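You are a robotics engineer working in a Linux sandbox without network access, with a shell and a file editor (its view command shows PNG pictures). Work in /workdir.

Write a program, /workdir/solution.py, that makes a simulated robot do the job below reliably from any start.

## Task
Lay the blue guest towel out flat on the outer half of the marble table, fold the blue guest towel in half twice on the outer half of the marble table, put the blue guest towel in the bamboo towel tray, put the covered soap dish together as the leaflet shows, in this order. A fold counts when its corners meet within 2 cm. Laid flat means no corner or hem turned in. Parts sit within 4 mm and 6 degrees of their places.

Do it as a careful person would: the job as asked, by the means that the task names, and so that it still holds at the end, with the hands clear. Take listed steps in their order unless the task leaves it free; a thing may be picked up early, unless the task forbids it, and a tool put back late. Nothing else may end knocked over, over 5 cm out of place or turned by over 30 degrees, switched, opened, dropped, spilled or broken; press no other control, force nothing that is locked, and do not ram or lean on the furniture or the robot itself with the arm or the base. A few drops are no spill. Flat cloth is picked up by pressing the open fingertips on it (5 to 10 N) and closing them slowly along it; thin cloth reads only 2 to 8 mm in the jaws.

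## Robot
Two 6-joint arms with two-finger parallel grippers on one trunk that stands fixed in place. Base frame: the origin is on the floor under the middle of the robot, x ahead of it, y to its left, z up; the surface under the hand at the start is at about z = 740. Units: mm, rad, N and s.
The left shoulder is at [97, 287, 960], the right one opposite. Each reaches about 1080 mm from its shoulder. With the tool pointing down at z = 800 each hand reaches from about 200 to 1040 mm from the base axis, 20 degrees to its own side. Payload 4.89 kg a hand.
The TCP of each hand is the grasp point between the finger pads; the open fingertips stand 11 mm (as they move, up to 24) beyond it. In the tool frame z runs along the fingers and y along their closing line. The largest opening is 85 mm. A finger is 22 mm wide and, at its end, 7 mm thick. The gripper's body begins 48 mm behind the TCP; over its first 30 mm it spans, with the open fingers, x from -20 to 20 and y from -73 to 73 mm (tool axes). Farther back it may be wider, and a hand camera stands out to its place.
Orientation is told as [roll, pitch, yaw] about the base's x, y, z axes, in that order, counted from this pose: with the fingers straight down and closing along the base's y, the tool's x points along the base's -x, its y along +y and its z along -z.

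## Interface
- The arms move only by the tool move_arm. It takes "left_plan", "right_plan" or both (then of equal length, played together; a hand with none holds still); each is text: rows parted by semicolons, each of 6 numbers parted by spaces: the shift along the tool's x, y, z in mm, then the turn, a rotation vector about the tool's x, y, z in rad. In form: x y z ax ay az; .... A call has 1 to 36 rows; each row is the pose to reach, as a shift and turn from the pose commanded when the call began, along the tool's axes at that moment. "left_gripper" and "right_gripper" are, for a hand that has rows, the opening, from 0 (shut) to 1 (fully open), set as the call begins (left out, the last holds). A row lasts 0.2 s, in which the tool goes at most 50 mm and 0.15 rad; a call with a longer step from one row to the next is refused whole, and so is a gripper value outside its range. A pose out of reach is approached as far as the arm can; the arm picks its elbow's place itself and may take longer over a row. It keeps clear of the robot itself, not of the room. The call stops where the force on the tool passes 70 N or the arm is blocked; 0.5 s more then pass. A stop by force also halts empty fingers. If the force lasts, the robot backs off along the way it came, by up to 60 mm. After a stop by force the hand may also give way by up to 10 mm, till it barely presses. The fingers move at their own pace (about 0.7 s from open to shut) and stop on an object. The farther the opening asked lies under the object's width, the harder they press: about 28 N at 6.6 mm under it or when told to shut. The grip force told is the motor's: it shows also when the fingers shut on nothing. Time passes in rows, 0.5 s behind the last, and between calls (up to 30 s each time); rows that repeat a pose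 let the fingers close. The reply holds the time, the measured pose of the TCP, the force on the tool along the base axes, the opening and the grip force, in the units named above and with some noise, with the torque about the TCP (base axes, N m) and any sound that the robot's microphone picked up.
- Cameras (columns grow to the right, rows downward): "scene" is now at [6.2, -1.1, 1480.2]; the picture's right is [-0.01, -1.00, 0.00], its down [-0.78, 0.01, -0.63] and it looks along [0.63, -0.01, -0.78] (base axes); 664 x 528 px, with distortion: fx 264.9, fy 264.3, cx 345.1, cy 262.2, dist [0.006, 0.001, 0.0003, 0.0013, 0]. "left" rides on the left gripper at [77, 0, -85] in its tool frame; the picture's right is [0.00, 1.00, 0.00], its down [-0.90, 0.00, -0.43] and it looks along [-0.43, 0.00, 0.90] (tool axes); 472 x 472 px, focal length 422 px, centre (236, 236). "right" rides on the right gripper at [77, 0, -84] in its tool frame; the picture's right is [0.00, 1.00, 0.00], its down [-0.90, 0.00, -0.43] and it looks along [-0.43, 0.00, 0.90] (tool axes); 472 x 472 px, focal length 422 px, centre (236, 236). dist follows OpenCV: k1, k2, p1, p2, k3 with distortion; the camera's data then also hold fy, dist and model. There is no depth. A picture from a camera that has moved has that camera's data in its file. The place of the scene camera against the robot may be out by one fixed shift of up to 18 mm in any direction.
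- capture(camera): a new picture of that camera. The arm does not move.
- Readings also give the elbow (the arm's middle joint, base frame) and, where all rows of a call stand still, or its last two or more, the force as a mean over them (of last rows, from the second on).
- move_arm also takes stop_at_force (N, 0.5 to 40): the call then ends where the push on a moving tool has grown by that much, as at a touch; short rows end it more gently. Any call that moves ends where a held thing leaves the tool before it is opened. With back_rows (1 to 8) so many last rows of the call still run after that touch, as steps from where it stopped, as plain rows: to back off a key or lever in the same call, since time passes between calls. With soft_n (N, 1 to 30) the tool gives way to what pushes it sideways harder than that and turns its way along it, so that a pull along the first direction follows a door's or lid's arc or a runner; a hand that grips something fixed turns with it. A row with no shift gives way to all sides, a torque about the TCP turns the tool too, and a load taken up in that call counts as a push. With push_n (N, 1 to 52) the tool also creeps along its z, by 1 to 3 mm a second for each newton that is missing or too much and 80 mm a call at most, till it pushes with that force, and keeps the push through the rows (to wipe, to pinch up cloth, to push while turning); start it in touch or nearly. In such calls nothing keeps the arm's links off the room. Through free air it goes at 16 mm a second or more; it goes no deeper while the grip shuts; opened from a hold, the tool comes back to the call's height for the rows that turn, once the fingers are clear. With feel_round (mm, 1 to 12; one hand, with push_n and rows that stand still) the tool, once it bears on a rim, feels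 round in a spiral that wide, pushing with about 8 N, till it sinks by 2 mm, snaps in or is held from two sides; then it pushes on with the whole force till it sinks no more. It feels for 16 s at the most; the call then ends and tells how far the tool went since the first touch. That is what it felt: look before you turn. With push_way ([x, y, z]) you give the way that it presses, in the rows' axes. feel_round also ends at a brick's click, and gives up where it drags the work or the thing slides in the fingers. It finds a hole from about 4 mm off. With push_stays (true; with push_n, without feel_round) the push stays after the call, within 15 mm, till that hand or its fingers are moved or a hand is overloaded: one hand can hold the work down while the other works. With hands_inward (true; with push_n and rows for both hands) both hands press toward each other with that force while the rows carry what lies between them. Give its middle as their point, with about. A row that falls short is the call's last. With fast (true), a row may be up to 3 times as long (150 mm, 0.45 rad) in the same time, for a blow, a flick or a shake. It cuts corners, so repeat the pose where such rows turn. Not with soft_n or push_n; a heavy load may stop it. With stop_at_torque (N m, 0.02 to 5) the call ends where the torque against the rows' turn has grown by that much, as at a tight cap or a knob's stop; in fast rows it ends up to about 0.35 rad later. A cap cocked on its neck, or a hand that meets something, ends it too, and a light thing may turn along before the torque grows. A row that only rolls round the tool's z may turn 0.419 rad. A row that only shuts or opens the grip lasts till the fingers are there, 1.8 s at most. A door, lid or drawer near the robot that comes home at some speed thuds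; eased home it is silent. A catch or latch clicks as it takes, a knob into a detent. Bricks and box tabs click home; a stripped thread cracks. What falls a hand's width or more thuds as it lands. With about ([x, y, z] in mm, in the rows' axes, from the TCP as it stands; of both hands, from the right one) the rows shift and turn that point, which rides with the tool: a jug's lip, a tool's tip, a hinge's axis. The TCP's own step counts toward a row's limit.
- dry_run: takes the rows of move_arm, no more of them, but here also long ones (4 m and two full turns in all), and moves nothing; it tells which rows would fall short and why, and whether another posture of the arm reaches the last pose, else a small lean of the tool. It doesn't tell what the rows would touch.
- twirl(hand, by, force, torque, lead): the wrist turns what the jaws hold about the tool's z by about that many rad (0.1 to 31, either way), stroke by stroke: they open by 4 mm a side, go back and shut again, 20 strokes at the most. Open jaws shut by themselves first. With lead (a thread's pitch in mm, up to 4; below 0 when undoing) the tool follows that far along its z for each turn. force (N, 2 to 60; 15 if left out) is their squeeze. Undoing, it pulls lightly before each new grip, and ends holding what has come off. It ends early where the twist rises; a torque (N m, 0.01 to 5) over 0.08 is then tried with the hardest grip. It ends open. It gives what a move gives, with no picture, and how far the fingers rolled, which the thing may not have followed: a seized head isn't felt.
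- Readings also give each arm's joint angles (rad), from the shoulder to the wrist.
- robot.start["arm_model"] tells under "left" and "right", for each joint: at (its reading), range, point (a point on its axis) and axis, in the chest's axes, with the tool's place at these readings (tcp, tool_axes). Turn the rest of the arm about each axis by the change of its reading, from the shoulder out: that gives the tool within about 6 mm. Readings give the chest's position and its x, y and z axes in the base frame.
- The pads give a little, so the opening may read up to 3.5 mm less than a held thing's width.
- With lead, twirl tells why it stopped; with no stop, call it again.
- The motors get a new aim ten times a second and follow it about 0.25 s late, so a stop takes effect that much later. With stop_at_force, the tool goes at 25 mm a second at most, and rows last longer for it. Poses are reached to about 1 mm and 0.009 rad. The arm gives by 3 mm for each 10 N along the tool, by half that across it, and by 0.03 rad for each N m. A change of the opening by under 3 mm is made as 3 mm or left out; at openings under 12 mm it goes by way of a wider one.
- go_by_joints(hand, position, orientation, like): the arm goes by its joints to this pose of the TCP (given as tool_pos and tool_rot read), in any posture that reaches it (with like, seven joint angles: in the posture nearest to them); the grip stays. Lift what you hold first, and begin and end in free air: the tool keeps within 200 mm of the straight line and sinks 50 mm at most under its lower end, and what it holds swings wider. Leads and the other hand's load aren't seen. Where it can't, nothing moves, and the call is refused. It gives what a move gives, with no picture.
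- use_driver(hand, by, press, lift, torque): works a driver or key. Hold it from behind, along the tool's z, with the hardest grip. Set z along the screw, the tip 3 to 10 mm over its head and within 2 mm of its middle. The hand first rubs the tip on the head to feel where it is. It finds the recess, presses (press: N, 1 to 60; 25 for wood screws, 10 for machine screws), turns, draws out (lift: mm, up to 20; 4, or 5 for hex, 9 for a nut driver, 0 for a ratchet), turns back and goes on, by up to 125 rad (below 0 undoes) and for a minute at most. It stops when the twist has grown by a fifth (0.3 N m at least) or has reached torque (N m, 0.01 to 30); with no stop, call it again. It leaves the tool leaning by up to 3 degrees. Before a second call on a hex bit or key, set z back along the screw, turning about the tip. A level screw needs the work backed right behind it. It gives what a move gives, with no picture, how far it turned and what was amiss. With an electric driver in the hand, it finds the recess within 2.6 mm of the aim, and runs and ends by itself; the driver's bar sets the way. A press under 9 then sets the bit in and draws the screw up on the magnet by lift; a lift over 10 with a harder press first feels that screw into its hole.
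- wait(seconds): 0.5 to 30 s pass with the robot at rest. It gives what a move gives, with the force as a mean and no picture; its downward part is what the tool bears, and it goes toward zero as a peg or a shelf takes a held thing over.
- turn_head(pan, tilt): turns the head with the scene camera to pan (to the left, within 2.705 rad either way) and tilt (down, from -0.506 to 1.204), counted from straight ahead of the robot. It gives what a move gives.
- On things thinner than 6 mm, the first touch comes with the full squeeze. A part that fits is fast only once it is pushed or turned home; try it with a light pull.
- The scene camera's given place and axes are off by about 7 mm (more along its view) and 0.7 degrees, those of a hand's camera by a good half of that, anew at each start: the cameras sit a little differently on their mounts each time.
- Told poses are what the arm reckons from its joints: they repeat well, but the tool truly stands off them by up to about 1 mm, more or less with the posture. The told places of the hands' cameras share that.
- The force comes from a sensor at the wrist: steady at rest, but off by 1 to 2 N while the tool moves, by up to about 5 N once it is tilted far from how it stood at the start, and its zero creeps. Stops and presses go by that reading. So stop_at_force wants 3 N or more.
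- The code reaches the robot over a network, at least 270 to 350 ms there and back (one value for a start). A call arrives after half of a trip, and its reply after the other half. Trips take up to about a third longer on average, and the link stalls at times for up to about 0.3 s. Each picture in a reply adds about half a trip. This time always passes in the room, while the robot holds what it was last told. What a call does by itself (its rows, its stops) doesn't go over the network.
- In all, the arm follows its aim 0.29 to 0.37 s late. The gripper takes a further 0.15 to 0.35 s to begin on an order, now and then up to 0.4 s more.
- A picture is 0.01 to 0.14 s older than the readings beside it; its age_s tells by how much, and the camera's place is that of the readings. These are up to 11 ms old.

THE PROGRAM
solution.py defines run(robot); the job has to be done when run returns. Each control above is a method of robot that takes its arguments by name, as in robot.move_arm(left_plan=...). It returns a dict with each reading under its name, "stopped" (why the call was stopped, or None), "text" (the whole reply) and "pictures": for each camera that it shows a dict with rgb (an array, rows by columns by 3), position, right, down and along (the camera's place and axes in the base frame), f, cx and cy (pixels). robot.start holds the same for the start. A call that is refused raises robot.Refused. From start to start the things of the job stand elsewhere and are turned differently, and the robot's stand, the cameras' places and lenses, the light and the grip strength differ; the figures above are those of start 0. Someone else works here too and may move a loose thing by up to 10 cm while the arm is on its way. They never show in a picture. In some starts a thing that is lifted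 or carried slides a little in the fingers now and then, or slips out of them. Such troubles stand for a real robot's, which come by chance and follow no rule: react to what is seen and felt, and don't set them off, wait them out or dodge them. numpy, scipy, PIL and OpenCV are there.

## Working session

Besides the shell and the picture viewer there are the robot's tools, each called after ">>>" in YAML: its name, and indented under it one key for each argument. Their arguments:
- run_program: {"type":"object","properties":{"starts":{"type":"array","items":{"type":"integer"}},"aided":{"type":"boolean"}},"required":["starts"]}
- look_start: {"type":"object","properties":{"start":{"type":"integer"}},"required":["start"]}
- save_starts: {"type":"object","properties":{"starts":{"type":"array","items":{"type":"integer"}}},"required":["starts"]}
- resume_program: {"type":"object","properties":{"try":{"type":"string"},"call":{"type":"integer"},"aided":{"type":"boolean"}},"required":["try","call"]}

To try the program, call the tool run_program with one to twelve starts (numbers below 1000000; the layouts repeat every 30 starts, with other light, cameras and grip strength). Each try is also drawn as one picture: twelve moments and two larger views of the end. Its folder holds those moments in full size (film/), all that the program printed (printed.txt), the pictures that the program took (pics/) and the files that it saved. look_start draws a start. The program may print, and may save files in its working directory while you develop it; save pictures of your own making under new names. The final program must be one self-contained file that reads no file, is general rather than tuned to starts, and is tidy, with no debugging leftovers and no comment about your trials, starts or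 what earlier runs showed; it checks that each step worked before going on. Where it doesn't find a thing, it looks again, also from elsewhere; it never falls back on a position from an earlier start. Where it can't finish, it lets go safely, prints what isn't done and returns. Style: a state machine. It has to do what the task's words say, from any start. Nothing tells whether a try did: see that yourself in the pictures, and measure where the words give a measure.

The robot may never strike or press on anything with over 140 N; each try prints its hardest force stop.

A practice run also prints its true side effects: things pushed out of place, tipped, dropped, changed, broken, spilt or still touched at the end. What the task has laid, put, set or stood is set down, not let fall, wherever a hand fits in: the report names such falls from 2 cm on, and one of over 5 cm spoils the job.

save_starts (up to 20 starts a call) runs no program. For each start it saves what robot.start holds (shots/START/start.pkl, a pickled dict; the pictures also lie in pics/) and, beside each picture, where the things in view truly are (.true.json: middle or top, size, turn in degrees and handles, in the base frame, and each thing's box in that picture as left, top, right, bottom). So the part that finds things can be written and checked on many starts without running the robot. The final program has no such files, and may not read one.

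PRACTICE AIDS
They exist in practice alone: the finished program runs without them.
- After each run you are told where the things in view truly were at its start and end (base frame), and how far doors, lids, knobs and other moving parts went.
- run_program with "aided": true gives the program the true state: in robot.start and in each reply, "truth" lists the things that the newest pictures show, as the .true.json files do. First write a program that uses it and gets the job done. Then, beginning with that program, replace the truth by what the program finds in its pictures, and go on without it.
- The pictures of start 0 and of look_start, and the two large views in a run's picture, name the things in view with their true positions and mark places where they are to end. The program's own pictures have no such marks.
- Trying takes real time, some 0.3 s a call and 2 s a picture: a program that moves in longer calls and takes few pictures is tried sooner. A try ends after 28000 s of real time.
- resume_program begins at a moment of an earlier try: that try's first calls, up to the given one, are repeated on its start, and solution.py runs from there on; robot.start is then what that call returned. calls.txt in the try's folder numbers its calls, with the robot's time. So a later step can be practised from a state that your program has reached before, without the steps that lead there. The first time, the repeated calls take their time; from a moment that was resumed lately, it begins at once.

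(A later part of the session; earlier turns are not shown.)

```bash
cd /workdir; for s in 5 8; do echo == $s; cut -c1-170 runs/011_start$s/log.txt | head -130; done
```

```text
== 5
start 5
survey (call 0)
    1   2.3  7 l [ 399.8  329.6 1250. ] F[0 0 0] w85.2 | r [ 399.3  -89.9 1250.5] F[0 0 0] w85.2  
      towel [[632, 55, 743], [519, 100, 743], [409, 86, 786], [563, 300, 747]] 0.32
find_surroundings (call 3)
    4   5.5  5 l [ 435.6  480.6 1249.4] F[0 0 0] w85.2 | r [ 435.2 -140.9 1249.6] F[0 0 0] w85.2  
    front 351 limit 331
find_dish (call 6)
    7   9.1  6 r [ 420.3 -268.6 1020.1] F[0 0 0] w85.2  
    8  10.6  2 l [ 434.9  455.  1250.2] F[ 0  1 -1] w85.2  
   10  14.6 11 l [621.1 420.1 875.5] F[0 0 0] w85.2  
   12  16.9  3 l [622.3 455.3 880.4] F[ 0  0 -1] w85.2  
    fit DISH [571.1 455.4 758.1] yaw 90.2 tilt 1.9 q 1.00 d [0.2 2.3 0.8]
fetch_part (call 13)
   14  20.1  8 l [427.5 537.7 875.7] F[0 0 0] w85.2  
    fit GRID [403.9 487.7 758. ] yaw 55.0 tilt 4.0 q 0.85 d [-0.   1.2  0.6]
   16  22.4  3 l [403.2 489.3 867.4] F[0 0 0] w85.2  
    fit GRID [404.2 487.9 757.6] yaw 55.0 tilt 3.4 q 0.70 d [ 0.3 -0.1 -0.5]
   18  25.2  2 l [405.8 485.2 816.3] F[0 1 0] w72.4  
   19  27.6  7 l [403.9 486.9 782. ] F[ 0  1 -1] w72.4 stop_at_force 
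   20  29.4  1 l [404.  486.9 782.4] F[1 0 0] w56.4  
place_part (call 20)
   21  33.4 15 l [571.1 454.9 813.4] F[0 0 0] w56.4  
    fit GRID [570.6 455.  788.1] yaw 90.3 tilt 1.2 q 0.57 d [ 0.2 -0.4 -1.3]
    fit DISH [570.6 456.8 758.2] yaw 89.9 tilt 1.9 q 0.95 d [1.4 0.5 0. ]
   23  35.3  1 l [572.6 455.  809. ] F[0 1 0] w56.4  
   24  38.4 10 l [573.5 455.7 791.5] F[0 0 0] w56.4 stop_at_force stopped in row 10 (left hand): the force on the tool changed by as much as was asked; the commanded pose
   25  40.0  1 l [573.5 455.7 791.6] F[0 0 0] w66.0  
   26  41.4  2 l [575.9 456.2 821.1] F[ 0  0 -1] w66.0  
check_part (call 26)
   27  43.0  3 l [570.4 473.4 879.8] F[0 0 0] w84.8  
    fit GRID [572.2 455.5 767.4] yaw 90.1 tilt 2.3 q 0.71 d [ 0.1 -0.8  3.3]
    fit DISH [570.7 456.1 758.1] yaw 89.9 tilt 1.9 q 0.99 d [0.7 0.4 0. ]
fetch_part (call 28)
   29  46.1  7 l [489.5 406.2 870.5] F[1 1 0] w84.8  
    fit SOAP [463.1 357.2 759.3] yaw -45.7 tilt 1.7 q 0.97 d [-1.4 -0.3  0.5]
   31  48.3  3 l [462.  356.8 861.1] F[0 0 0] w84.8  
    fit SOAP [463.5 357.2 757.8] yaw -46.2 tilt 1.1 q 0.77 d [ 0.2  0.2 -1.5]
   33  50.4  2 l [463.8 357.1 809.3] F[0 0 0] w62.0  
   34  52.8  7 l [463.  357.  773.7] F[0 0 0] w62.0 stop_at_force 
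   35  54.5  1 l [463.2 356.9 774.2] F[0 0 1] w48.8  
place_part (call 35)
   36  57.7 11 l [572.3 479.5 828.8] F[0 0 0] w48.8  
    fit SOAP [572.2 479.  812.9] yaw -1.5 tilt 8.5 q 0.95 d [-0.  -0.4  0.5]
    fit DISH [570.6 455.7 758.3] yaw 89.9 tilt 1.9 q 1.00 d [-0.4  0.1  0.1]
   38  59.7  2 l [570.1 479.8 809.9] F[ 0  0 -1] w48.8  
   39  61.2  5 l [570.3 479.8 809.6] F[-1  0  0] w48.8 stop_at_force stopped in row 3 (left hand): the force on the tool changed by as much as was asked; the commanded po
   40  64.2 10 l [463.1 358.  789.1] F[1 0 0] w48.8  
   41  66.9  8 l [463.4 358.  774.5] F[0 0 0] w48.8 stop_at_force stopped in row 8 (left hand): the force on the tool changed by as much as was asked; the commanded pose 
   42  68.5  1 l [463.4 358.  774.6] F[0 0 0] w62.0  
   43  70.1  3 l [464.6 357.2 819.8] F[0 0 0] w62.0  
find_dish (call 43)
   44  71.4  1 r [ 419.8 -268.1 1019.9] F[0 0 0] w85.2  
   45  72.7  2 l [464.  357.3 880.3] F[0 0 0] w62.0  
   46  75.7 10 l [ 434.   455.2 1249.5] F[0 0 0] w85.2  
   48  79.7 11 l [619.4 422.9 875.9] F[0 1 0] w85.2  
   50  81.9  3 l [621.9 456.1 879.9] F[ 0  0 -1] w85.2  
    fit DISH [570.7 455.6 758.6] yaw 90.2 tilt 0.9 q 1.00 d [-1.   2.1  1.7]
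fetch_part (call 51)
   52  84.8  7 l [487.5 408.8 869.6] F[ 0  0 -1] w85.2  
    fit SOAP [462.5 357.8 760.3] yaw -46.1 tilt 1.6 q 0.92 d [-0.4 -1.4  1.7]
   54  87.0  3 l [462.2 357.3 861.3] F[0 1 0] w85.2  
    fit SOAP [462.9 357.7 759.4] yaw -45.5 tilt 9.0 q 0.83 d [ 0.3  0.1 -0.9]
   56  89.1  2 l [466.9 351.3 810.5] F[0 1 0] w62.0  
   57  91.5  7 l [463.3 355.3 775.9] F[0 0 0] w62.0 stop_at_force 
   58  93.3  1 l [463.3 355.1 776.2] F[0 1 0] w46.8  
place_part (call 58)
   59  96.5 11 l [570.6 479.  829.1] F[ 0  1 -1] w46.8  
    fit SOAP [570.5 479.5 812. ] yaw -0.4 tilt 3.4 q 1.00 d [-0.1  0.6 -0.8]
    fit DISH [570.3 455.6 758.7] yaw 90.0 tilt 0.9 q 1.00 d [-0.   0.4  0. ]
   61  98.5  2 l [570.4 478.3 811.5] F[1 0 0] w46.4  
   62 100.0  5 l [570.7 478.  810.3] F[0 0 0] w46.4 stop_at_force stopped in row 3 (left hand): the force on the tool changed by as much as was asked; the commanded pose 
   63 103.0 10 l [464.2 355.4 790.6] F[0 0 0] w46.4  
   64 105.8  8 l [464.8 355.5 776.2] F[1 0 0] w46.4 stop_at_force stopped in row 8 (left hand): the force on the tool changed by as much as was asked; the commanded pose 
   65 107.4  1 l [464.8 355.5 776.2] F[1 0 0] w62.0  
   66 109.0  3 l [468.6 350.  820.8] F[-1  1 -1] w62.0  
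find_dish (call 66)
   67 110.2  1 r [ 419.8 -268.1 1019.9] F[ 0 -1  0] w85.2  
   68 111.7  2 l [469.2 350.8 879.8] F[0 1 0] w62.0  
   69 115.0 11 l [ 434.   517.1 1249.3] F[0 0 0] w85.2  
   71 118.9 11 l [621.1 420.8 876.1] F[0 1 0] w85.2  
   73 121.1  3 l [621.4 455.8 880.4] F[0 0 0] w85.2  
    fit DISH [570.5 455.5 758.7] yaw 90.2 tilt 1.1 q 1.00 d [-0.3  2.2  1.7]
fetch_part (call 74)
   75 124.0  7 l [489.2 409.7 870. ] F[1 1 0] w85.2  
    fit SOAP [463.5 358.4 760. ] yaw -47.3 tilt 1.7 q 0.95 d [-0.4 -1.2  1.3]
   77 126.2  3 l [462.3 358.  861.4] F[0 0 0] w85.2  
    fit SOAP [463.7 358.3 759.7] yaw -46.5 tilt 8.8 q 0.75 d [ 0.2  0.  -0.3]
   79 128.8  2 l [468.4 351.4 810.1] F[0 0 0] w62.0  
   80 131.4  7 l [465.2 355.8 775.6] F[0 0 0] w62.0 stop_at_force 
   81 133.1  1 l [465.2 356.  775.8] F[0 0 0] w46.8  
place_part (call 81)
   82 136.3 11 l [570.7 479.2 828.6] F[1 0 0] w46.8  
    fit SOAP [570.6 479.3 811.7] yaw -0.5 tilt 3.2 q 1.00 d [-0.1  0.2 -0.5]
    fit DISH [570.4 455.7 758.7] yaw 90.0 tilt 1.1 q 1.00 d [ 0.2  0.2 -0. ]
   84 138.2  2 l [570.1 479.  812.2] F[ 0  0 -1] w46.8  
   85 139.9  5 l [570.3 479.2 810. ] F[0 0 0] w46.8 stop_at_force stopped in row 4 (left hand): the force on the tool changed by as much as was asked; the commanded pose 
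   86 143.1 11 l [466.1 354.9 790.2] F[ 0  0 -1] w46.8  
   87 145.9  8 l [466.5 355.2 775.7] F[1 0 1] w46.8 stop_at_force stopped in row 8 (left hand): the force on the tool changed by as much as was asked; the commanded pose 
   88 147.5  1 l [466.5 355.2 775.7] F[0 0 0] w62.0  
   89 149.1  3 l [470.4 350.4 820.5] F[ 0  1 -1] w62.0  
find_dish (call 89)
   90 150.3  1 r [ 419.8 -268.1 1019.9] F[0 0 0] w85.2  
   91 151.7  2 l [470.2 349.3 880.4] F[ 0  0 -1] w62.0  
   92 154.7 10 l [ 433.5  394.2 1250. ] F[ 0  0 -1] w85.2  
   94 158.8 11 l [620.4 422.3 875.6] F[0 2 0] w85.2  
   96 161.0  3 l [621.9 456.6 880. ] F[0 0 0] w85.2  
    fit DISH [570.4 455.6 758.7] yaw 90.2 tilt 1.0 q 1.00 d [-1.3  2.2  1.5]
fetch_part (call 97)
   98 164.0  7 l [489.4 408.6 869.8] F[1 0 0] w85.2  
    fit SOAP [465.  357.9 760.4] yaw -47.8 tilt 1.4 q 0.96 d [ 0.4 -0.9  1.8]
  100 166.1  3 l [464.5 357.5 861.5] F[0 1 0] w85.2  
    fit SOAP [465.4 357.7 758.9] yaw -47.0 tilt 9.6 q 0.85 d [ 0.4  0.1 -1.5]
  102 168.0  2 l [470.2 351.2 809.5] F[0 1 0] w62.0  
  103 170.4  7 l [466.7 356.  774.9] F[1 1 0] w62.0 stop_at_force 
  104 172.0  1 l [466.8 355.7 774.8] F[1 1 0] w46.4  
place_part (call 104)
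  105 175.2 11 l [570.4 479.8 828.8] F[ 0  0 -1] w46.4  
    fit SOAP [570.5 478.8 812.7] yaw -0.4 tilt 2.4 q 1.00 d [ 0.  -0.9  0.3]
    fit DISH [570.5 455.7 758.6] yaw 89.9 tilt 1.0 q 0.99 d [ 0.1 -0.1 -0. ]
  107 177.3  2 l [571.  479.9 811.4] F[0 0 0] w46.4  
  108 178.8  5 l [571.2 480.  808.8] F[0 0 1] w46.4 stop_at_force stopped in row 4 (left hand): the force on the tool changed by as much as was asked; the commanded pose 
  109 182.0 11 l [466.7 354.8 789.5] F[0 0 0] w46.4  
  110 184.9  8 l [466.7 354.7 774.5] F[0 1 0] w46.4 stop_at_force stopped in row 8 (left hand): the force on the tool changed by as much as was asked; the commanded pose 
  111 186.5  1 l [466.7 354.7 774.5] F[0 1 0] w62.0  
  112 188.1  3 l [471.6 349.1 818.8] F[ 0  1 -1] w62.0  
find_dish (call 112)
  113 189.3  1 r [ 419.9 -268.1 1019.9] F[0 0 0] w85.2  
  114 190.7  2 l [471.  349.3 880.3] F[ 0  0 -1] w62.0  
  115 193.8 10 l [ 433.9  454.3 1250.6] F[0 0 0] w85.2  
== 8
start 8
survey (call 0)
    1   2.7  9 l [ 400.   329.6 1250. ] F[0 0 0] w85.0 | r [ 400.   -89.9 1250.1] F[0 0 0] w85.0  
      towel [[737, -3, 743], [626, 43, 743], [477, 54, 764], [673, 255, 747]] 0.36
find_surroundings (call 3)
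    4   5.9  5 l [ 530.9  428.1 1250. ] F[0 0 1] w85.0 | r [ 531.7 -193.2 1249.6] F[0 0 0] w85.0  
    front 447 limit 283
find_dish (call 6)
    7   9.2  6 r [ 515.7 -316.1 1020. ] F[-1  0  0] w85.0  
    8  10.7  2 l [ 530.9  401.  1250.2] F[0 0 0] w85.0  
   10  14.7 11 l [720.3 368.4 877.5] F[-1  0  0] w85.0  
   12  16.8  3 l [720.3 400.6 881.6] F[0 0 0] w85.0  
    fit DISH [671.2 403.3 758. ] yaw 89.9 tilt 2.0 q 0.98 d [ 2.4  0.3 -0.1]
fetch_part (call 13)
   14  19.6  6 l [548.2 541.8 873.2] F[1 0 0] w85.0  
    fit GRID [524.5 494.9 755.8] yaw 16.3 tilt 11.2 q 0.63 d [1.3 0.9 2.3]
   16  21.7  3 l [524.2 493.5 864.9] F[1 0 0] w85.0  
    fit GRID [524.5 494.5 757.2] yaw 16.0 tilt 18.2 q 0.73 d [-0.1 -0.6  1.3]
   18  23.9  3 l [520.8 513.1 813.3] F[0 1 0] w72.4  
   19  26.3  7 l [522.4 502.7 780.5] F[0 1 1] w72.4 stop_at_force 
   20  28.1  1 l [522.3 502.8 780.6] F[0 1 1] w56.3  
place_part (call 20)
   21  30.8 14 l [619.8 437.7 815.2] F[0 1 0] w46.5  stopped in row 9 (left hand): the held thing left the tool; the commanded pose is now the measured one
!! Interrupted: stopped in row 9 (left hand): the held thing left the tool; the commanded pose is now the measured one
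recover (call 21)
   22  32.2  2 l [619.9 437.9 900.1] F[0 0 0] w46.5  
look_for_part (call 22)
   23  35.2 10 l [ 531.6  402.1 1249.7] F[1 0 1] w85.0  
fetch_part (call 24)
   25  38.9 10 l [610.  508.7 877.6] F[0 0 1] w85.0  
    fit GRID [587.  459.2 763.6] yaw 48.1 tilt 3.9 q 0.82 d [2.3 1.8 5.4]
   27  41.0  3 l [586.  459.7 872.9] F[0 0 0] w85.0  
    fit GRID [587.9 458.6 760.4] yaw 48.1 tilt 3.2 q 0.64 d [ 0.1 -1.3 -3.1]
   29  42.9  2 l [587.1 461.9 820.2] F[0 0 1] w72.4  
   30  45.3  7 l [587.1 460.6 784.6] F[0 0 0] w72.4 stop_at_force 
   31  47.1  1 l [587.  460.6 784.7] F[0 0 0] w56.7  
place_part (call 31)
   32  50.1 10 l [671.6 403.5 814.2] F[0 0 1] w46.5  stopped in row 10 (left hand): the held thing left the tool; the commanded pose is now the measured one
!! Interrupted: stopped in row 10 (left hand): the held thing left the tool; the commanded pose is now the measured one
recover (call 32)
   33  51.5  2 l [671.7 403.6 899.5] F[0 0 0] w46.5  
look_for_part (call 33)
   34  55.1 13 l [ 532.1  402.  1249.8] F[1 0 0] w85.0  
fetch_part (call 35)
   36  59.4 13 l [694.1 452.6 877.6] F[0 0 1] w85.0  
    fit GRID [669.  406.7 764.5] yaw -89.1 tilt 2.9 q 0.68 d [-4.  -1.8  6.8]
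   38  61.5  3 l [669.2 406.7 873.5] F[0 0 0] w85.0  
    fit GRID [669.5 407.4 768.2] yaw -89.7 tilt 3.8 q 0.59 d [-0.6  0.3  3.7]
   40  63.4  2 l [671.6 404.4 827.1] F[0 0 0] w72.4  
   41  65.8  7 l [669.6 406.1 792.7] F[0 0 1] w72.4 stop_at_force 
   42  67.4  1 l [669.5 406.1 792.9] F[0 0 1] w56.3  
place_part (call 42)
   43  69.4  5 l [671.3 403.3 814.6] F[0 0 0] w56.3  
    fit GRID [671.  402.3 786.9] yaw -90.5 tilt 2.9 q 0.54 d [ 0.6  0.3 -3.6]
    fit DISH [671.2 402.9 758.1] yaw 89.7 tilt 2.0 q 1.00 d [-0.5 -0.   0.1]
   45  71.1  1 l [672.9 403.3 810.7] F[0 0 0] w56.3  
   46  74.1 10 l [673.1 403.1 793.4] F[0 0 1] w56.3 stop_at_force stopped in row 10 (left hand): the force on the tool changed by as much as was asked; the commanded pose
   47  75.8  1 l [673.1 403.1 793.5] F[0 0 1] w66.1  
   48  77.2  2 l [674.3 401.6 823.1] F[0 0 0] w66.1  
check_part (call 48)
   49  78.8  3 l [671.2 385.3 880.5] F[0 1 0] w85.0  
    fit GRID [671.9 403.7 767.3] yaw 89.5 tilt 0.8 q 0.72 d [ 0.3 -0.3  3.3]
    fit DISH [671.  403.3 758.1] yaw 89.8 tilt 2.0 q 0.98 d [-0.   0.2  0. ]
fetch_part (call 50)
   51  81.3  5 l [554.9 430.4 870.3] F[0 0 1] w85.0  
    fit SOAP [530.6 384.  760.6] yaw -153.2 tilt 3.7 q 0.69 d [-2.4 -2.8  1.1]
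   53  83.4  3 l [530.2 383.4 861.9] F[0 0 0] w85.0  
    fit SOAP [530.5 383.2 759.8] yaw -153.4 tilt 4.8 q 0.68 d [ 0.4  0.6 -0.9]
   55  86.0  2 l [533.8 382.3 810.9] F[1 0 1] w61.9  
   56  88.4  7 l [530.7 383.  775.6] F[0 0 0] w61.9 stop_at_force 
   57  90.2  1 l [531.3 382.9 776. ] F[1 0 0] w47.2  
place_part (call 57)
   58  93.2 10 l [672.  427.9 827. ] F[0 0 0] w46.5  
    fit SOAP [672.  427.7 809.6] yaw 180.0 tilt 2.7 q 1.00 d [-0.1 -0.1 -1.3]
    fit DISH [671.9 402.7 758.1] yaw 90.6 tilt 2.0 q 0.86 d [-0.6 -0.8  0.1]
   60  95.2  2 l [672.3 428.4 811.8] F[0 0 0] w46.5  
   61  96.9  5 l [672.2 428.2 809. ] F[0 1 2] w46.5 stop_at_force stopped in row 5 (left hand): the force on the tool changed by as much as was asked; the commanded pose 
   62  99.7  9 l [531.5 383.8 790.9] F[0 0 0] w46.5  
   63 102.3  8 l [531.9 383.1 777.5] F[0 0 2] w46.5 stop_at_force stopped in row 8 (left hand): the force on the tool changed by as much as was asked; the commanded pose 
   64 104.2  1 l [531.9 383.1 777.6] F[0 0 1] w61.9  
   65 105.8  3 l [535.  382.4 822.3] F[1 0 0] w61.9  
find_dish (call 65)
   66 107.0  1 r [ 515.9 -315.8 1019.7] F[ 0 -1  0] w85.0  
   67 108.4  2 l [535.4 382.4 880.9] F[0 0 0] w61.9  
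   68 111.4 10 l [ 531.6  401.7 1250.3] F[0 0 0] w85.0  
   70 115.3 11 l [720.6 367.9 876.6] F[0 0 0] w84.7  
   72 117.4  3 l [720.2 401.  881.4] F[ 1 -1  0] w85.0  
    fit DISH [670.9 403.4 757.9] yaw 89.9 tilt 1.2 q 1.00 d [2.7 0.5 0. ]
fetch_part (call 73)
   74 120.7  9 l [553.9 430.4 871.3] F[1 0 0] w85.0  
    fit SOAP [530.9 383.5 760. ] yaw -154.4 tilt 3.2 q 0.83 d [-2.1 -2.2  0.5]
   76 122.9  3 l [530.  383.5 860.7] F[0 0 0] w85.0  
    fit SOAP [530.8 383.1 759.7] yaw -154.6 tilt 4.6 q 0.84 d [ 0.3  0.3 -0.3]
   78 125.5  2 l [534.6 382.1 810.8] F[0 0 1] w61.9  
   79 128.0  7 l [532.3 383.2 776.5] F[0 0 0] w61.9 stop_at_force 
   80 129.6  1 l [532.3 383.1 776.6] F[0 0 2] w46.9  
place_part (call 80)
   81 132.6 10 l [672.  427.2 828.3] F[0 0 0] w46.9  
    fit SOAP [671.8 427.2 811.1] yaw 179.7 tilt 2.1 q 1.00 d [-0.1 -0.4 -1.1]
    fit DISH [671.3 402.4 758. ] yaw 90.5 tilt 1.2 q 0.79 d [-1.  -0.4  0.1]
   83 134.5  2 l [672.2 428.2 811.5] F[0 0 0] w46.9  
   84 136.3  5 l [672.4 428.1 808.1] F[1 0 2] w46.9 stop_at_force stopped in row 5 (left hand): the force on the tool changed by as much as was asked; the commanded pose 
   85 137.9  1 l [672.4 428.1 808.1] F[1 0 1] w56.3  
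   86 139.4  2 l [673.3 429.3 837.8] F[0 1 0] w56.3  
check_part (call 86)
   87 141.0  3 l [670.7 385.3 880.1] F[0 1 0] w85.0  
    fit SOAP [672.  427.7 789.7] yaw -179.5 tilt 1.6 q 0.98 d [-0.3 -0.7  3.9]
    fit DISH [670.9 403.5 758. ] yaw 89.8 tilt 1.2 q 0.99 d [0.1 0.  0.1]
fetch_part (call 88)
   89 143.7  6 l [794.3 357.2 868.9] F[0 0 0] w85.0  
    fit SOAP [769.4 310.3 756.9] yaw -149.2 tilt 1.8 q 0.72 d [-1.7 -2.7 -1.8]
   91 145.8  3 l [769.4 310.  859.2] F[0 0 0] w85.0  
    fit SOAP [769.7 309.7 756.7] yaw -149.1 tilt 0.8 q 0.69 d [ 0.   0.6 -0.2]
   93 147.7  2 l [769.2 309.2 808. ] F[0 0 1] w62.3  
   94 150.1  7 l [768.3 309.9 772.6] F[0 0 0] w62.3 stop_at_force 
   95 151.9  1 l [768.4 310.  773. ] F[1 0 1] w45.8  
place_part (call 95)
   96 155.1 11 l [670.6 380.8 828.4] F[1 0 0] w45.8  
    fit SOAP [670.8 380.9 814.1] yaw 180.0 tilt 4.2 q 1.00 d [-0.1 -0.6  1.6]
    fit DISH [671.3 403.1 758.1] yaw 89.9 tilt 1.2 q 1.00 d [-0.4 -0.4  0.1]
   98 157.0  2 l [671.4 381.2 808.9] F[1 0 0] w45.8  
   99 158.9  5 l [671.9 381.2 804.8] F[0 0 2] w45.8 stop_at_force stopped in row 5 (left hand): the force on the tool changed by as much as was asked; the commanded pose 
  100 160.6  1 l [671.8 381.2 804.8] F[0 0 1] w56.0  
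  101 162.0  2 l [671.5 383.3 834.6] F[ 1  0 -1] w56.0  
check_part (call 101)
  102 163.6  3 l [670.5 385.7 880.1] F[1 0 0] w84.7  
    fit SOAP [671.9 381.7 791.5] yaw 179.4 tilt 2.6 q 0.84 d [-0.4 -1.5  5.4]
    fit DISH [670.9 403.3 758. ] yaw 89.7 tilt 1.2 q 0.95 d [-0.3 -0.   0. ]
fetch_part (call 103)
  104 169.9 24 l [696.8 431.5 902.8] F[0 0 0] w84.7  
```

View /workdir/runs/011_start0/film.png

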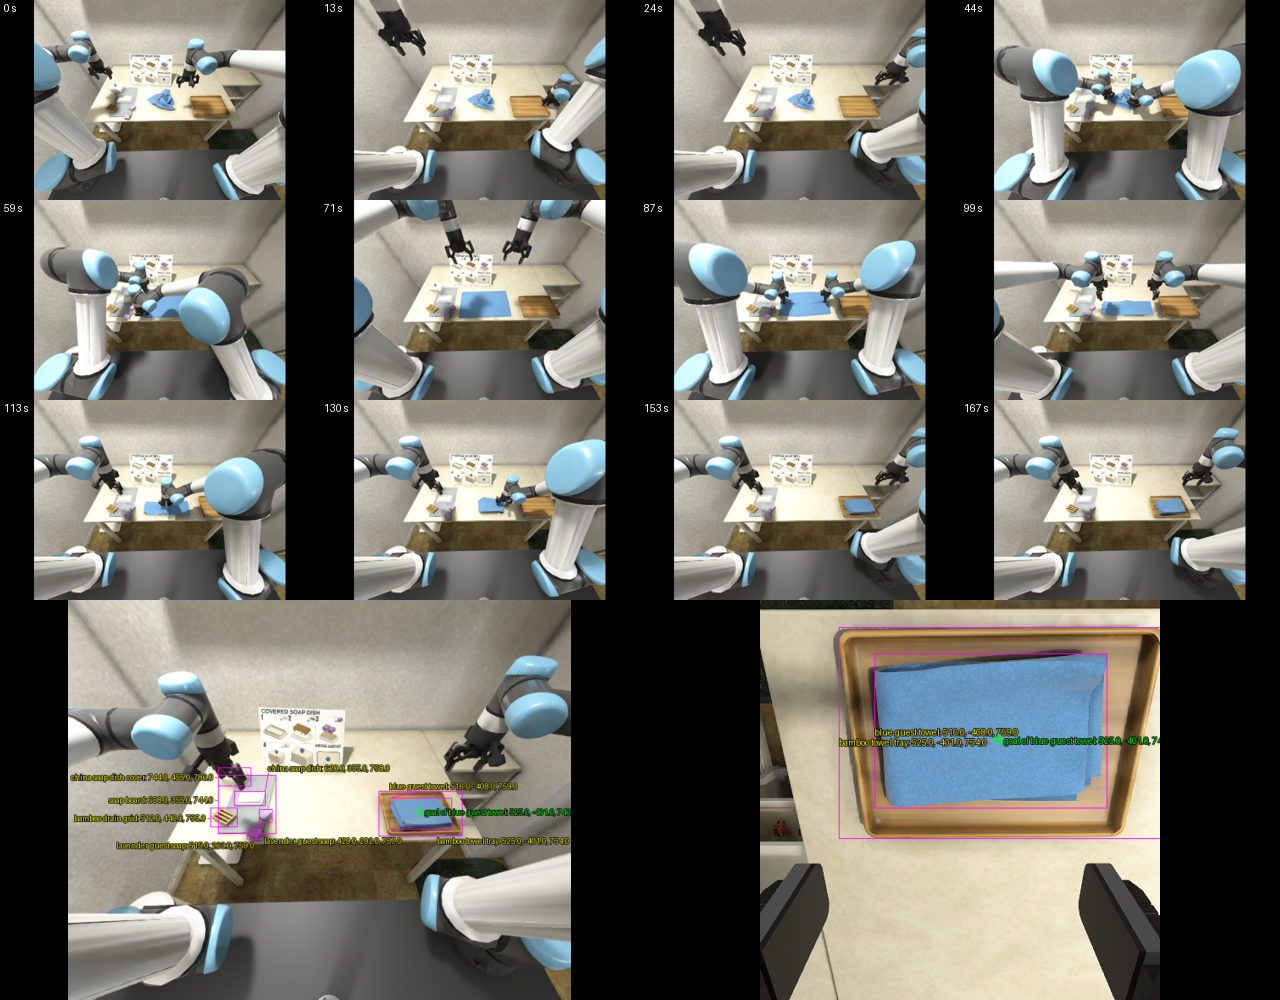

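```bash
cd /workdir; tail -32 runs/011_start8/log.txt | cut -c1-150; for s in 21 26; do echo == $s; cut -c1-150 runs/011_start$s/log.txt | tail -n +7| head -90; done
```

```text
    fit DISH [670.9 403.3 758. ] yaw 89.7 tilt 1.2 q 0.95 d [-0.3 -0.   0. ]
fetch_part (call 103)
  104 169.9 24 l [696.8 431.5 902.8] F[0 0 0] w84.7  
    fit SOAP [672.5 380.2 791.2] yaw -0.1 tilt 1.5 q 1.00 d [ 0.7 -1.5 -0.3]
  106 172.0  3 l [671.7 379.9 892.8] F[0 1 1] w84.7  
    fit SOAP [672.4 380.3 789.8] yaw -0.2 tilt 3.4 q 0.44 d [-0.2  0.2 -1.5]
look_for_part (call 107)
  108 176.1 13 l [ 531.6  401.2 1249.5] F[1 0 0] w84.7  
fetch_part (call 109)
look_for_part (call 109)
  110 178.1  2 l [ 531.5  402.1 1250.3] F[1 0 0] w84.7  
fetch_part (call 111)
look_for_part (call 111)
  112 180.4  3 l [ 530.8  461.4 1250. ] F[ 0 -1  0] w84.7  
fetch_part (call 113)
look_for_part (call 113)
  114 182.8  4 l [ 531.3  341.6 1250.3] F[1 1 0] w84.7  
fetch_part (call 115)
look_for_part (call 115)
  116 185.1  3 l [ 531.2  401.1 1250.1] F[0 0 0] w84.7  
fetch_part (call 117)
look_for_part (call 117)
  118 187.1  2 l [ 531.2  402.  1249.8] F[0 0 0] w84.7  
fetch_part (call 119)
look_for_part (call 119)
  120 189.4  3 l [ 531.1  460.9 1249.7] F[ 0 -1  0] w84.7  
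fetch_part (call 121)
look_for_part (call 121)
!! Giving up: could not find the second soap
finish (call 121)
!! Not done: put the soap dish together
wall 447
== 21
    front 400 limit 424
find_dish (call 6)
    7   9.5  6 r [ 469.4 -173.4 1020.2] F[0 1 0] w85.2  
    8  11.1  3 l [ 484.4  557.1 1250. ] F[0 0 0] w85.2  
   10  15.2 11 l [675.3 522.1 875.1] F[ 1 -1  0] w85.2  
   12  17.4  3 l [677.2 556.9 879.2] F[1 0 0] w85.2  
    fit DISH [628.3 557.8 749.3] yaw 90.1 tilt 3.3 q 0.43 d [ 1.5 -1.  -7.2]
find_dish (call 13)
   14  19.3  1 r [ 469.4 -173.3 1020.4] F[0 0 0] w85.2  
   15  22.5 11 l [ 484.8  555.7 1249.9] F[0 0 0] w85.2  
   17  26.6 11 l [677.4 522.2 875.7] F[ 1 -1  0] w85.2  
   19  28.8  3 l [676.5 557.5 880.3] F[ 1 -1  0] w85.2  
    fit DISH [628.4 557.8 749.8] yaw 90.2 tilt 2.7 q 0.42 d [ 0.6 -0.9 -6.7]
find_dish (call 20)
   21  30.6  1 r [ 469.4 -173.3 1020.4] F[0 0 0] w85.2  
   22  33.8 11 l [ 486.2  614.6 1250. ] F[0 0 0] w85.2  
   24  37.9 11 l [675.9 523.3 874.8] F[ 1 -1  0] w85.2  
   26  40.1  3 l [677.1 557.3 879.6] F[0 0 0] w85.2  
    fit DISH [628.4 557.6 749.6] yaw 90.2 tilt 2.7 q 0.40 d [ 1.  -0.9 -7.1]
find_dish (call 27)
   28  41.9  1 r [ 469.4 -173.4 1020.4] F[0 0 0] w85.2  
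   29  45.1 11 l [ 485.5  496.6 1250.2] F[0 0 0] w85.2  
   31  49.2 11 l [675.8 524.2 876.1] F[ 1 -1  1] w85.2  
   33  51.4  3 l [677.3 557.6 881. ] F[ 0 -1 -1] w85.2  
    fit DISH [628.1 557.6 749.5] yaw 90.1 tilt 2.9 q 0.41 d [ 0.4 -0.8 -8. ]
find_dish (call 34)
   35  53.3  1 r [ 469.4 -173.4 1020.4] F[0 0 0] w85.2  
   36  56.5 11 l [ 484.8  556.6 1248.9] F[0 0 0] w85.2  
   38  60.6 11 l [676.  524.8 875.8] F[ 1 -1  0] w85.2  
   40  62.8  3 l [677.6 557.3 879.5] F[0 0 0] w85.2  
    fit DISH [628.4 557.8 749.6] yaw 90.2 tilt 2.3 q 0.41 d [ 0.5 -0.9 -6.9]
find_dish (call 41)
   42  64.6  1 r [ 469.4 -173.4 1020.4] F[0 0 0] w85.2  
   43  67.8 11 l [ 486.3  556.4 1250.8] F[0 0 0] w85.2  
   45  71.8 11 l [677.6 524.7 875.3] F[ 2 -1  0] w85.2  
   47  74.0  3 l [677.3 557.  879.6] F[ 0 -1  0] w85.2  
    fit DISH [628.2 557.8 749.5] yaw 90.2 tilt 3.0 q 0.42 d [ 0.3 -0.7 -7.1]
find_dish (call 48)
!! Giving up: could not find the soap dish
   49  75.8  1 l [677.  557.2 898.7] F[1 0 0] w85.2  
finish (call 49)
   50  77.3  2 l [677.  557.1 949.3] F[0 0 0] w85.2  
!! Not done: put the soap dish together
wall 407
== 26
    front 301 limit 297
find_dish (call 6)
    7   9.3  6 r [ 369.1 -302.8 1020.1] F[-1  0  0] w85.3  
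    8  10.7  2 l [ 385.3  404.8 1250.5] F[0 0 0] w85.3  
   10  14.7 11 l [570.8 371.  873.2] F[1 0 0] w85.3  
   12  16.8  3 l [572.4 405.8 880. ] F[0 0 0] w85.3  
    fit DISH [521.7 404.7 758.1] yaw 90.1 tilt 1.6 q 0.95 d [-0.1  3.   1.4]
fetch_part (call 13)
   14  19.5  6 l [440.2 554.2 874.8] F[1 0 0] w85.3  
    fit GRID [413.9 507.7 761. ] yaw -3.6 tilt 1.4 q 0.76 d [-1.5  0.4  6.5]
   16  21.5  3 l [412.9 507.9 869.8] F[0 0 0] w85.3  
    fit GRID [414.  505.2 757.2] yaw -3.4 tilt 16.8 q 0.72 d [ 0.4 -2.4 -3.9]
   18  23.7  3 l [413.4 522.7 813.7] F[ 0 -1  0] w72.5  
   19  26.1  7 l [413.1 512.4 780.1] F[ 0  0 -1] w72.5 stop_at_force 
   20  27.9  1 l [413.1 512.4 780. ] F[0 0 0] w56.5  
place_part (call 20)
   21  31.9 15 l [522.1 405.  814.4] F[-1  0  0] w56.5  
    fit GRID [522.7 404.3 789.9] yaw -89.5 tilt 4.0 q 0.51 d [ 0.2  0.6 -0.2]
    fit DISH [521.1 403.3 758.2] yaw 89.8 tilt 1.6 q 0.99 d [-1.3  0.6 -0. ]
   23  33.7  1 l [523.  404.8 807.7] F[0 0 0] w56.5  
   24  36.7 10 l [523.4 404.9 791.9] F[1 0 1] w56.5 stop_at_force stopped in row 10 (left hand): the force on the tool changed by as much as was asked
   25  38.3  1 l [523.3 404.9 791.9] F[0 0 0] w65.9  
   26  39.7  2 l [526.6 404.2 820.8] F[0 0 0] w65.9  
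check_part (call 26)
   27  41.3  3 l [521.5 386.6 880.1] F[0 0 0] w85.3  
    fit GRID [522.1 404.6 767.4] yaw 89.7 tilt 1.4 q 0.76 d [-0.  -0.1  3.2]
    fit DISH [521.2 403.6 758.1] yaw 90.1 tilt 1.6 q 0.96 d [-1.   0.5 -0. ]
fetch_part (call 28)
   29  45.5 13 l [374.2 385.2 869.7] F[0 0 0] w85.3  
    fit SOAP [348.1 334.6 760.4] yaw -88.7 tilt 2.8 q 0.97 d [-0.6 -1.5  2.1]
   31  47.6  3 l [346.9 335.6 860.6] F[0 0 1] w85.3  
    fit SOAP [348.5 333.8 758.3] yaw -88.6 tilt 4.4 q 0.93 d [ 0.9  0.4 -2.1]
   33  50.2  2 l [351.3 334.2 810.5] F[0 0 0] w61.9  
   34  52.6  7 l [349.3 334.  775.4] F[0 0 0] w61.9 stop_at_force 
   35  54.2  1 l [349.3 334.  775.4] F[0 0 1] w46.0  
place_part (call 35)
   36  58.6 17 l [521.6 426.8 829.6] F[0 0 0] w46.0  
    fit SOAP [521.8 425.8 812.7] yaw -0.3 tilt 2.6 q 1.00 d [ 0.1 -0.9 -0.3]
    fit DISH [521.1 405.6 758.1] yaw 89.9 tilt 1.6 q 1.00 d [ 1.9  0.2 -0. ]
   38  60.6  2 l [521.8 428.1 811.3] F[0 0 0] w46.0  
   39  62.4  5 l [522.2 428.1 807.9] F[0 0 2] w46.0 stop_at_force stopped in row 5 (left hand): the force on the tool changed by as much as was asked;
   40  64.0  1 l [522.2 428.  807.9] F[0 0 0] w55.6  
   41  65.4  2 l [523.  425.8 837.8] F[0 0 0] w55.6  
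check_part (call 41)
   42  66.8  2 l [521.4 421.5 879.8] F[0 0 0] w85.3  
    fit SOAP [522.1 426.8 790.3] yaw -179.7 tilt 1.8 q 0.94 d [-0.   0.3  4.2]
    fit DISH [521.  405.4 758.2] yaw 89.8 tilt 1.6 q 0.99 d [1.8 0.3 0. ]
fetch_part (call 43)
   44  71.1 24 l [535.9 455.5 892.4] F[0 0 0] w85.3  
!! Interrupted: the left hand fell short
recover (call 44)
   45  72.3  1 l [535.7 455.2 900.3] F[0 0 0] w85.3  
look_for_part (call 45)
   46  73.5 22 l [535.6 456.1 901.2] F[0 0 0] w85.3  
!! Interrupted: the left hand fell short
recover (call 46)
look_for_part (call 46)
   47  74.7 22 l [534.7 457.4 902.5] F[0 0 0] w85.3  
!! Interrupted: the left hand fell short
recover (call 47)
look_for_part (call 47)
   48  76.0 22 l [533.6 458.1 903.2] F[0 0 0] w85.3  
!! Interrupted: the left hand fell short
recover (call 48)
look_for_part (call 48)
   49  77.2 22 l [532.7 458.9 904. ] F[0 0 0] w85.3  
!! Interrupted: the left hand fell short
recover (call 49)
look_for_part (call 49)
   50  78.4 22 l [531.4 459.1 905.2] F[0 0 0] w85.3  
!! Interrupted: the left hand fell short
recover (call 50)
look_for_part (call 50)
   51  79.7 22 l [531.4 460.4 906.3] F[0 0 0] w85.3  
!! Interrupted: the left hand fell short
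recover (call 51)
look_for_part (call 51)
   52  80.9 22 l [530.4 461.3 907.5] F[0 0 0] w85.3  
!! Interrupted: the left hand fell short
recover (call 52)
look_for_part (call 52)
!! Giving up: could not find the first soap
finish (call 52)
   53  82.1  1 l [529.6 461.  950.2] F[ 0 -1  0] w85.3  
!! Not done: put the soap dish together
wall 268
```

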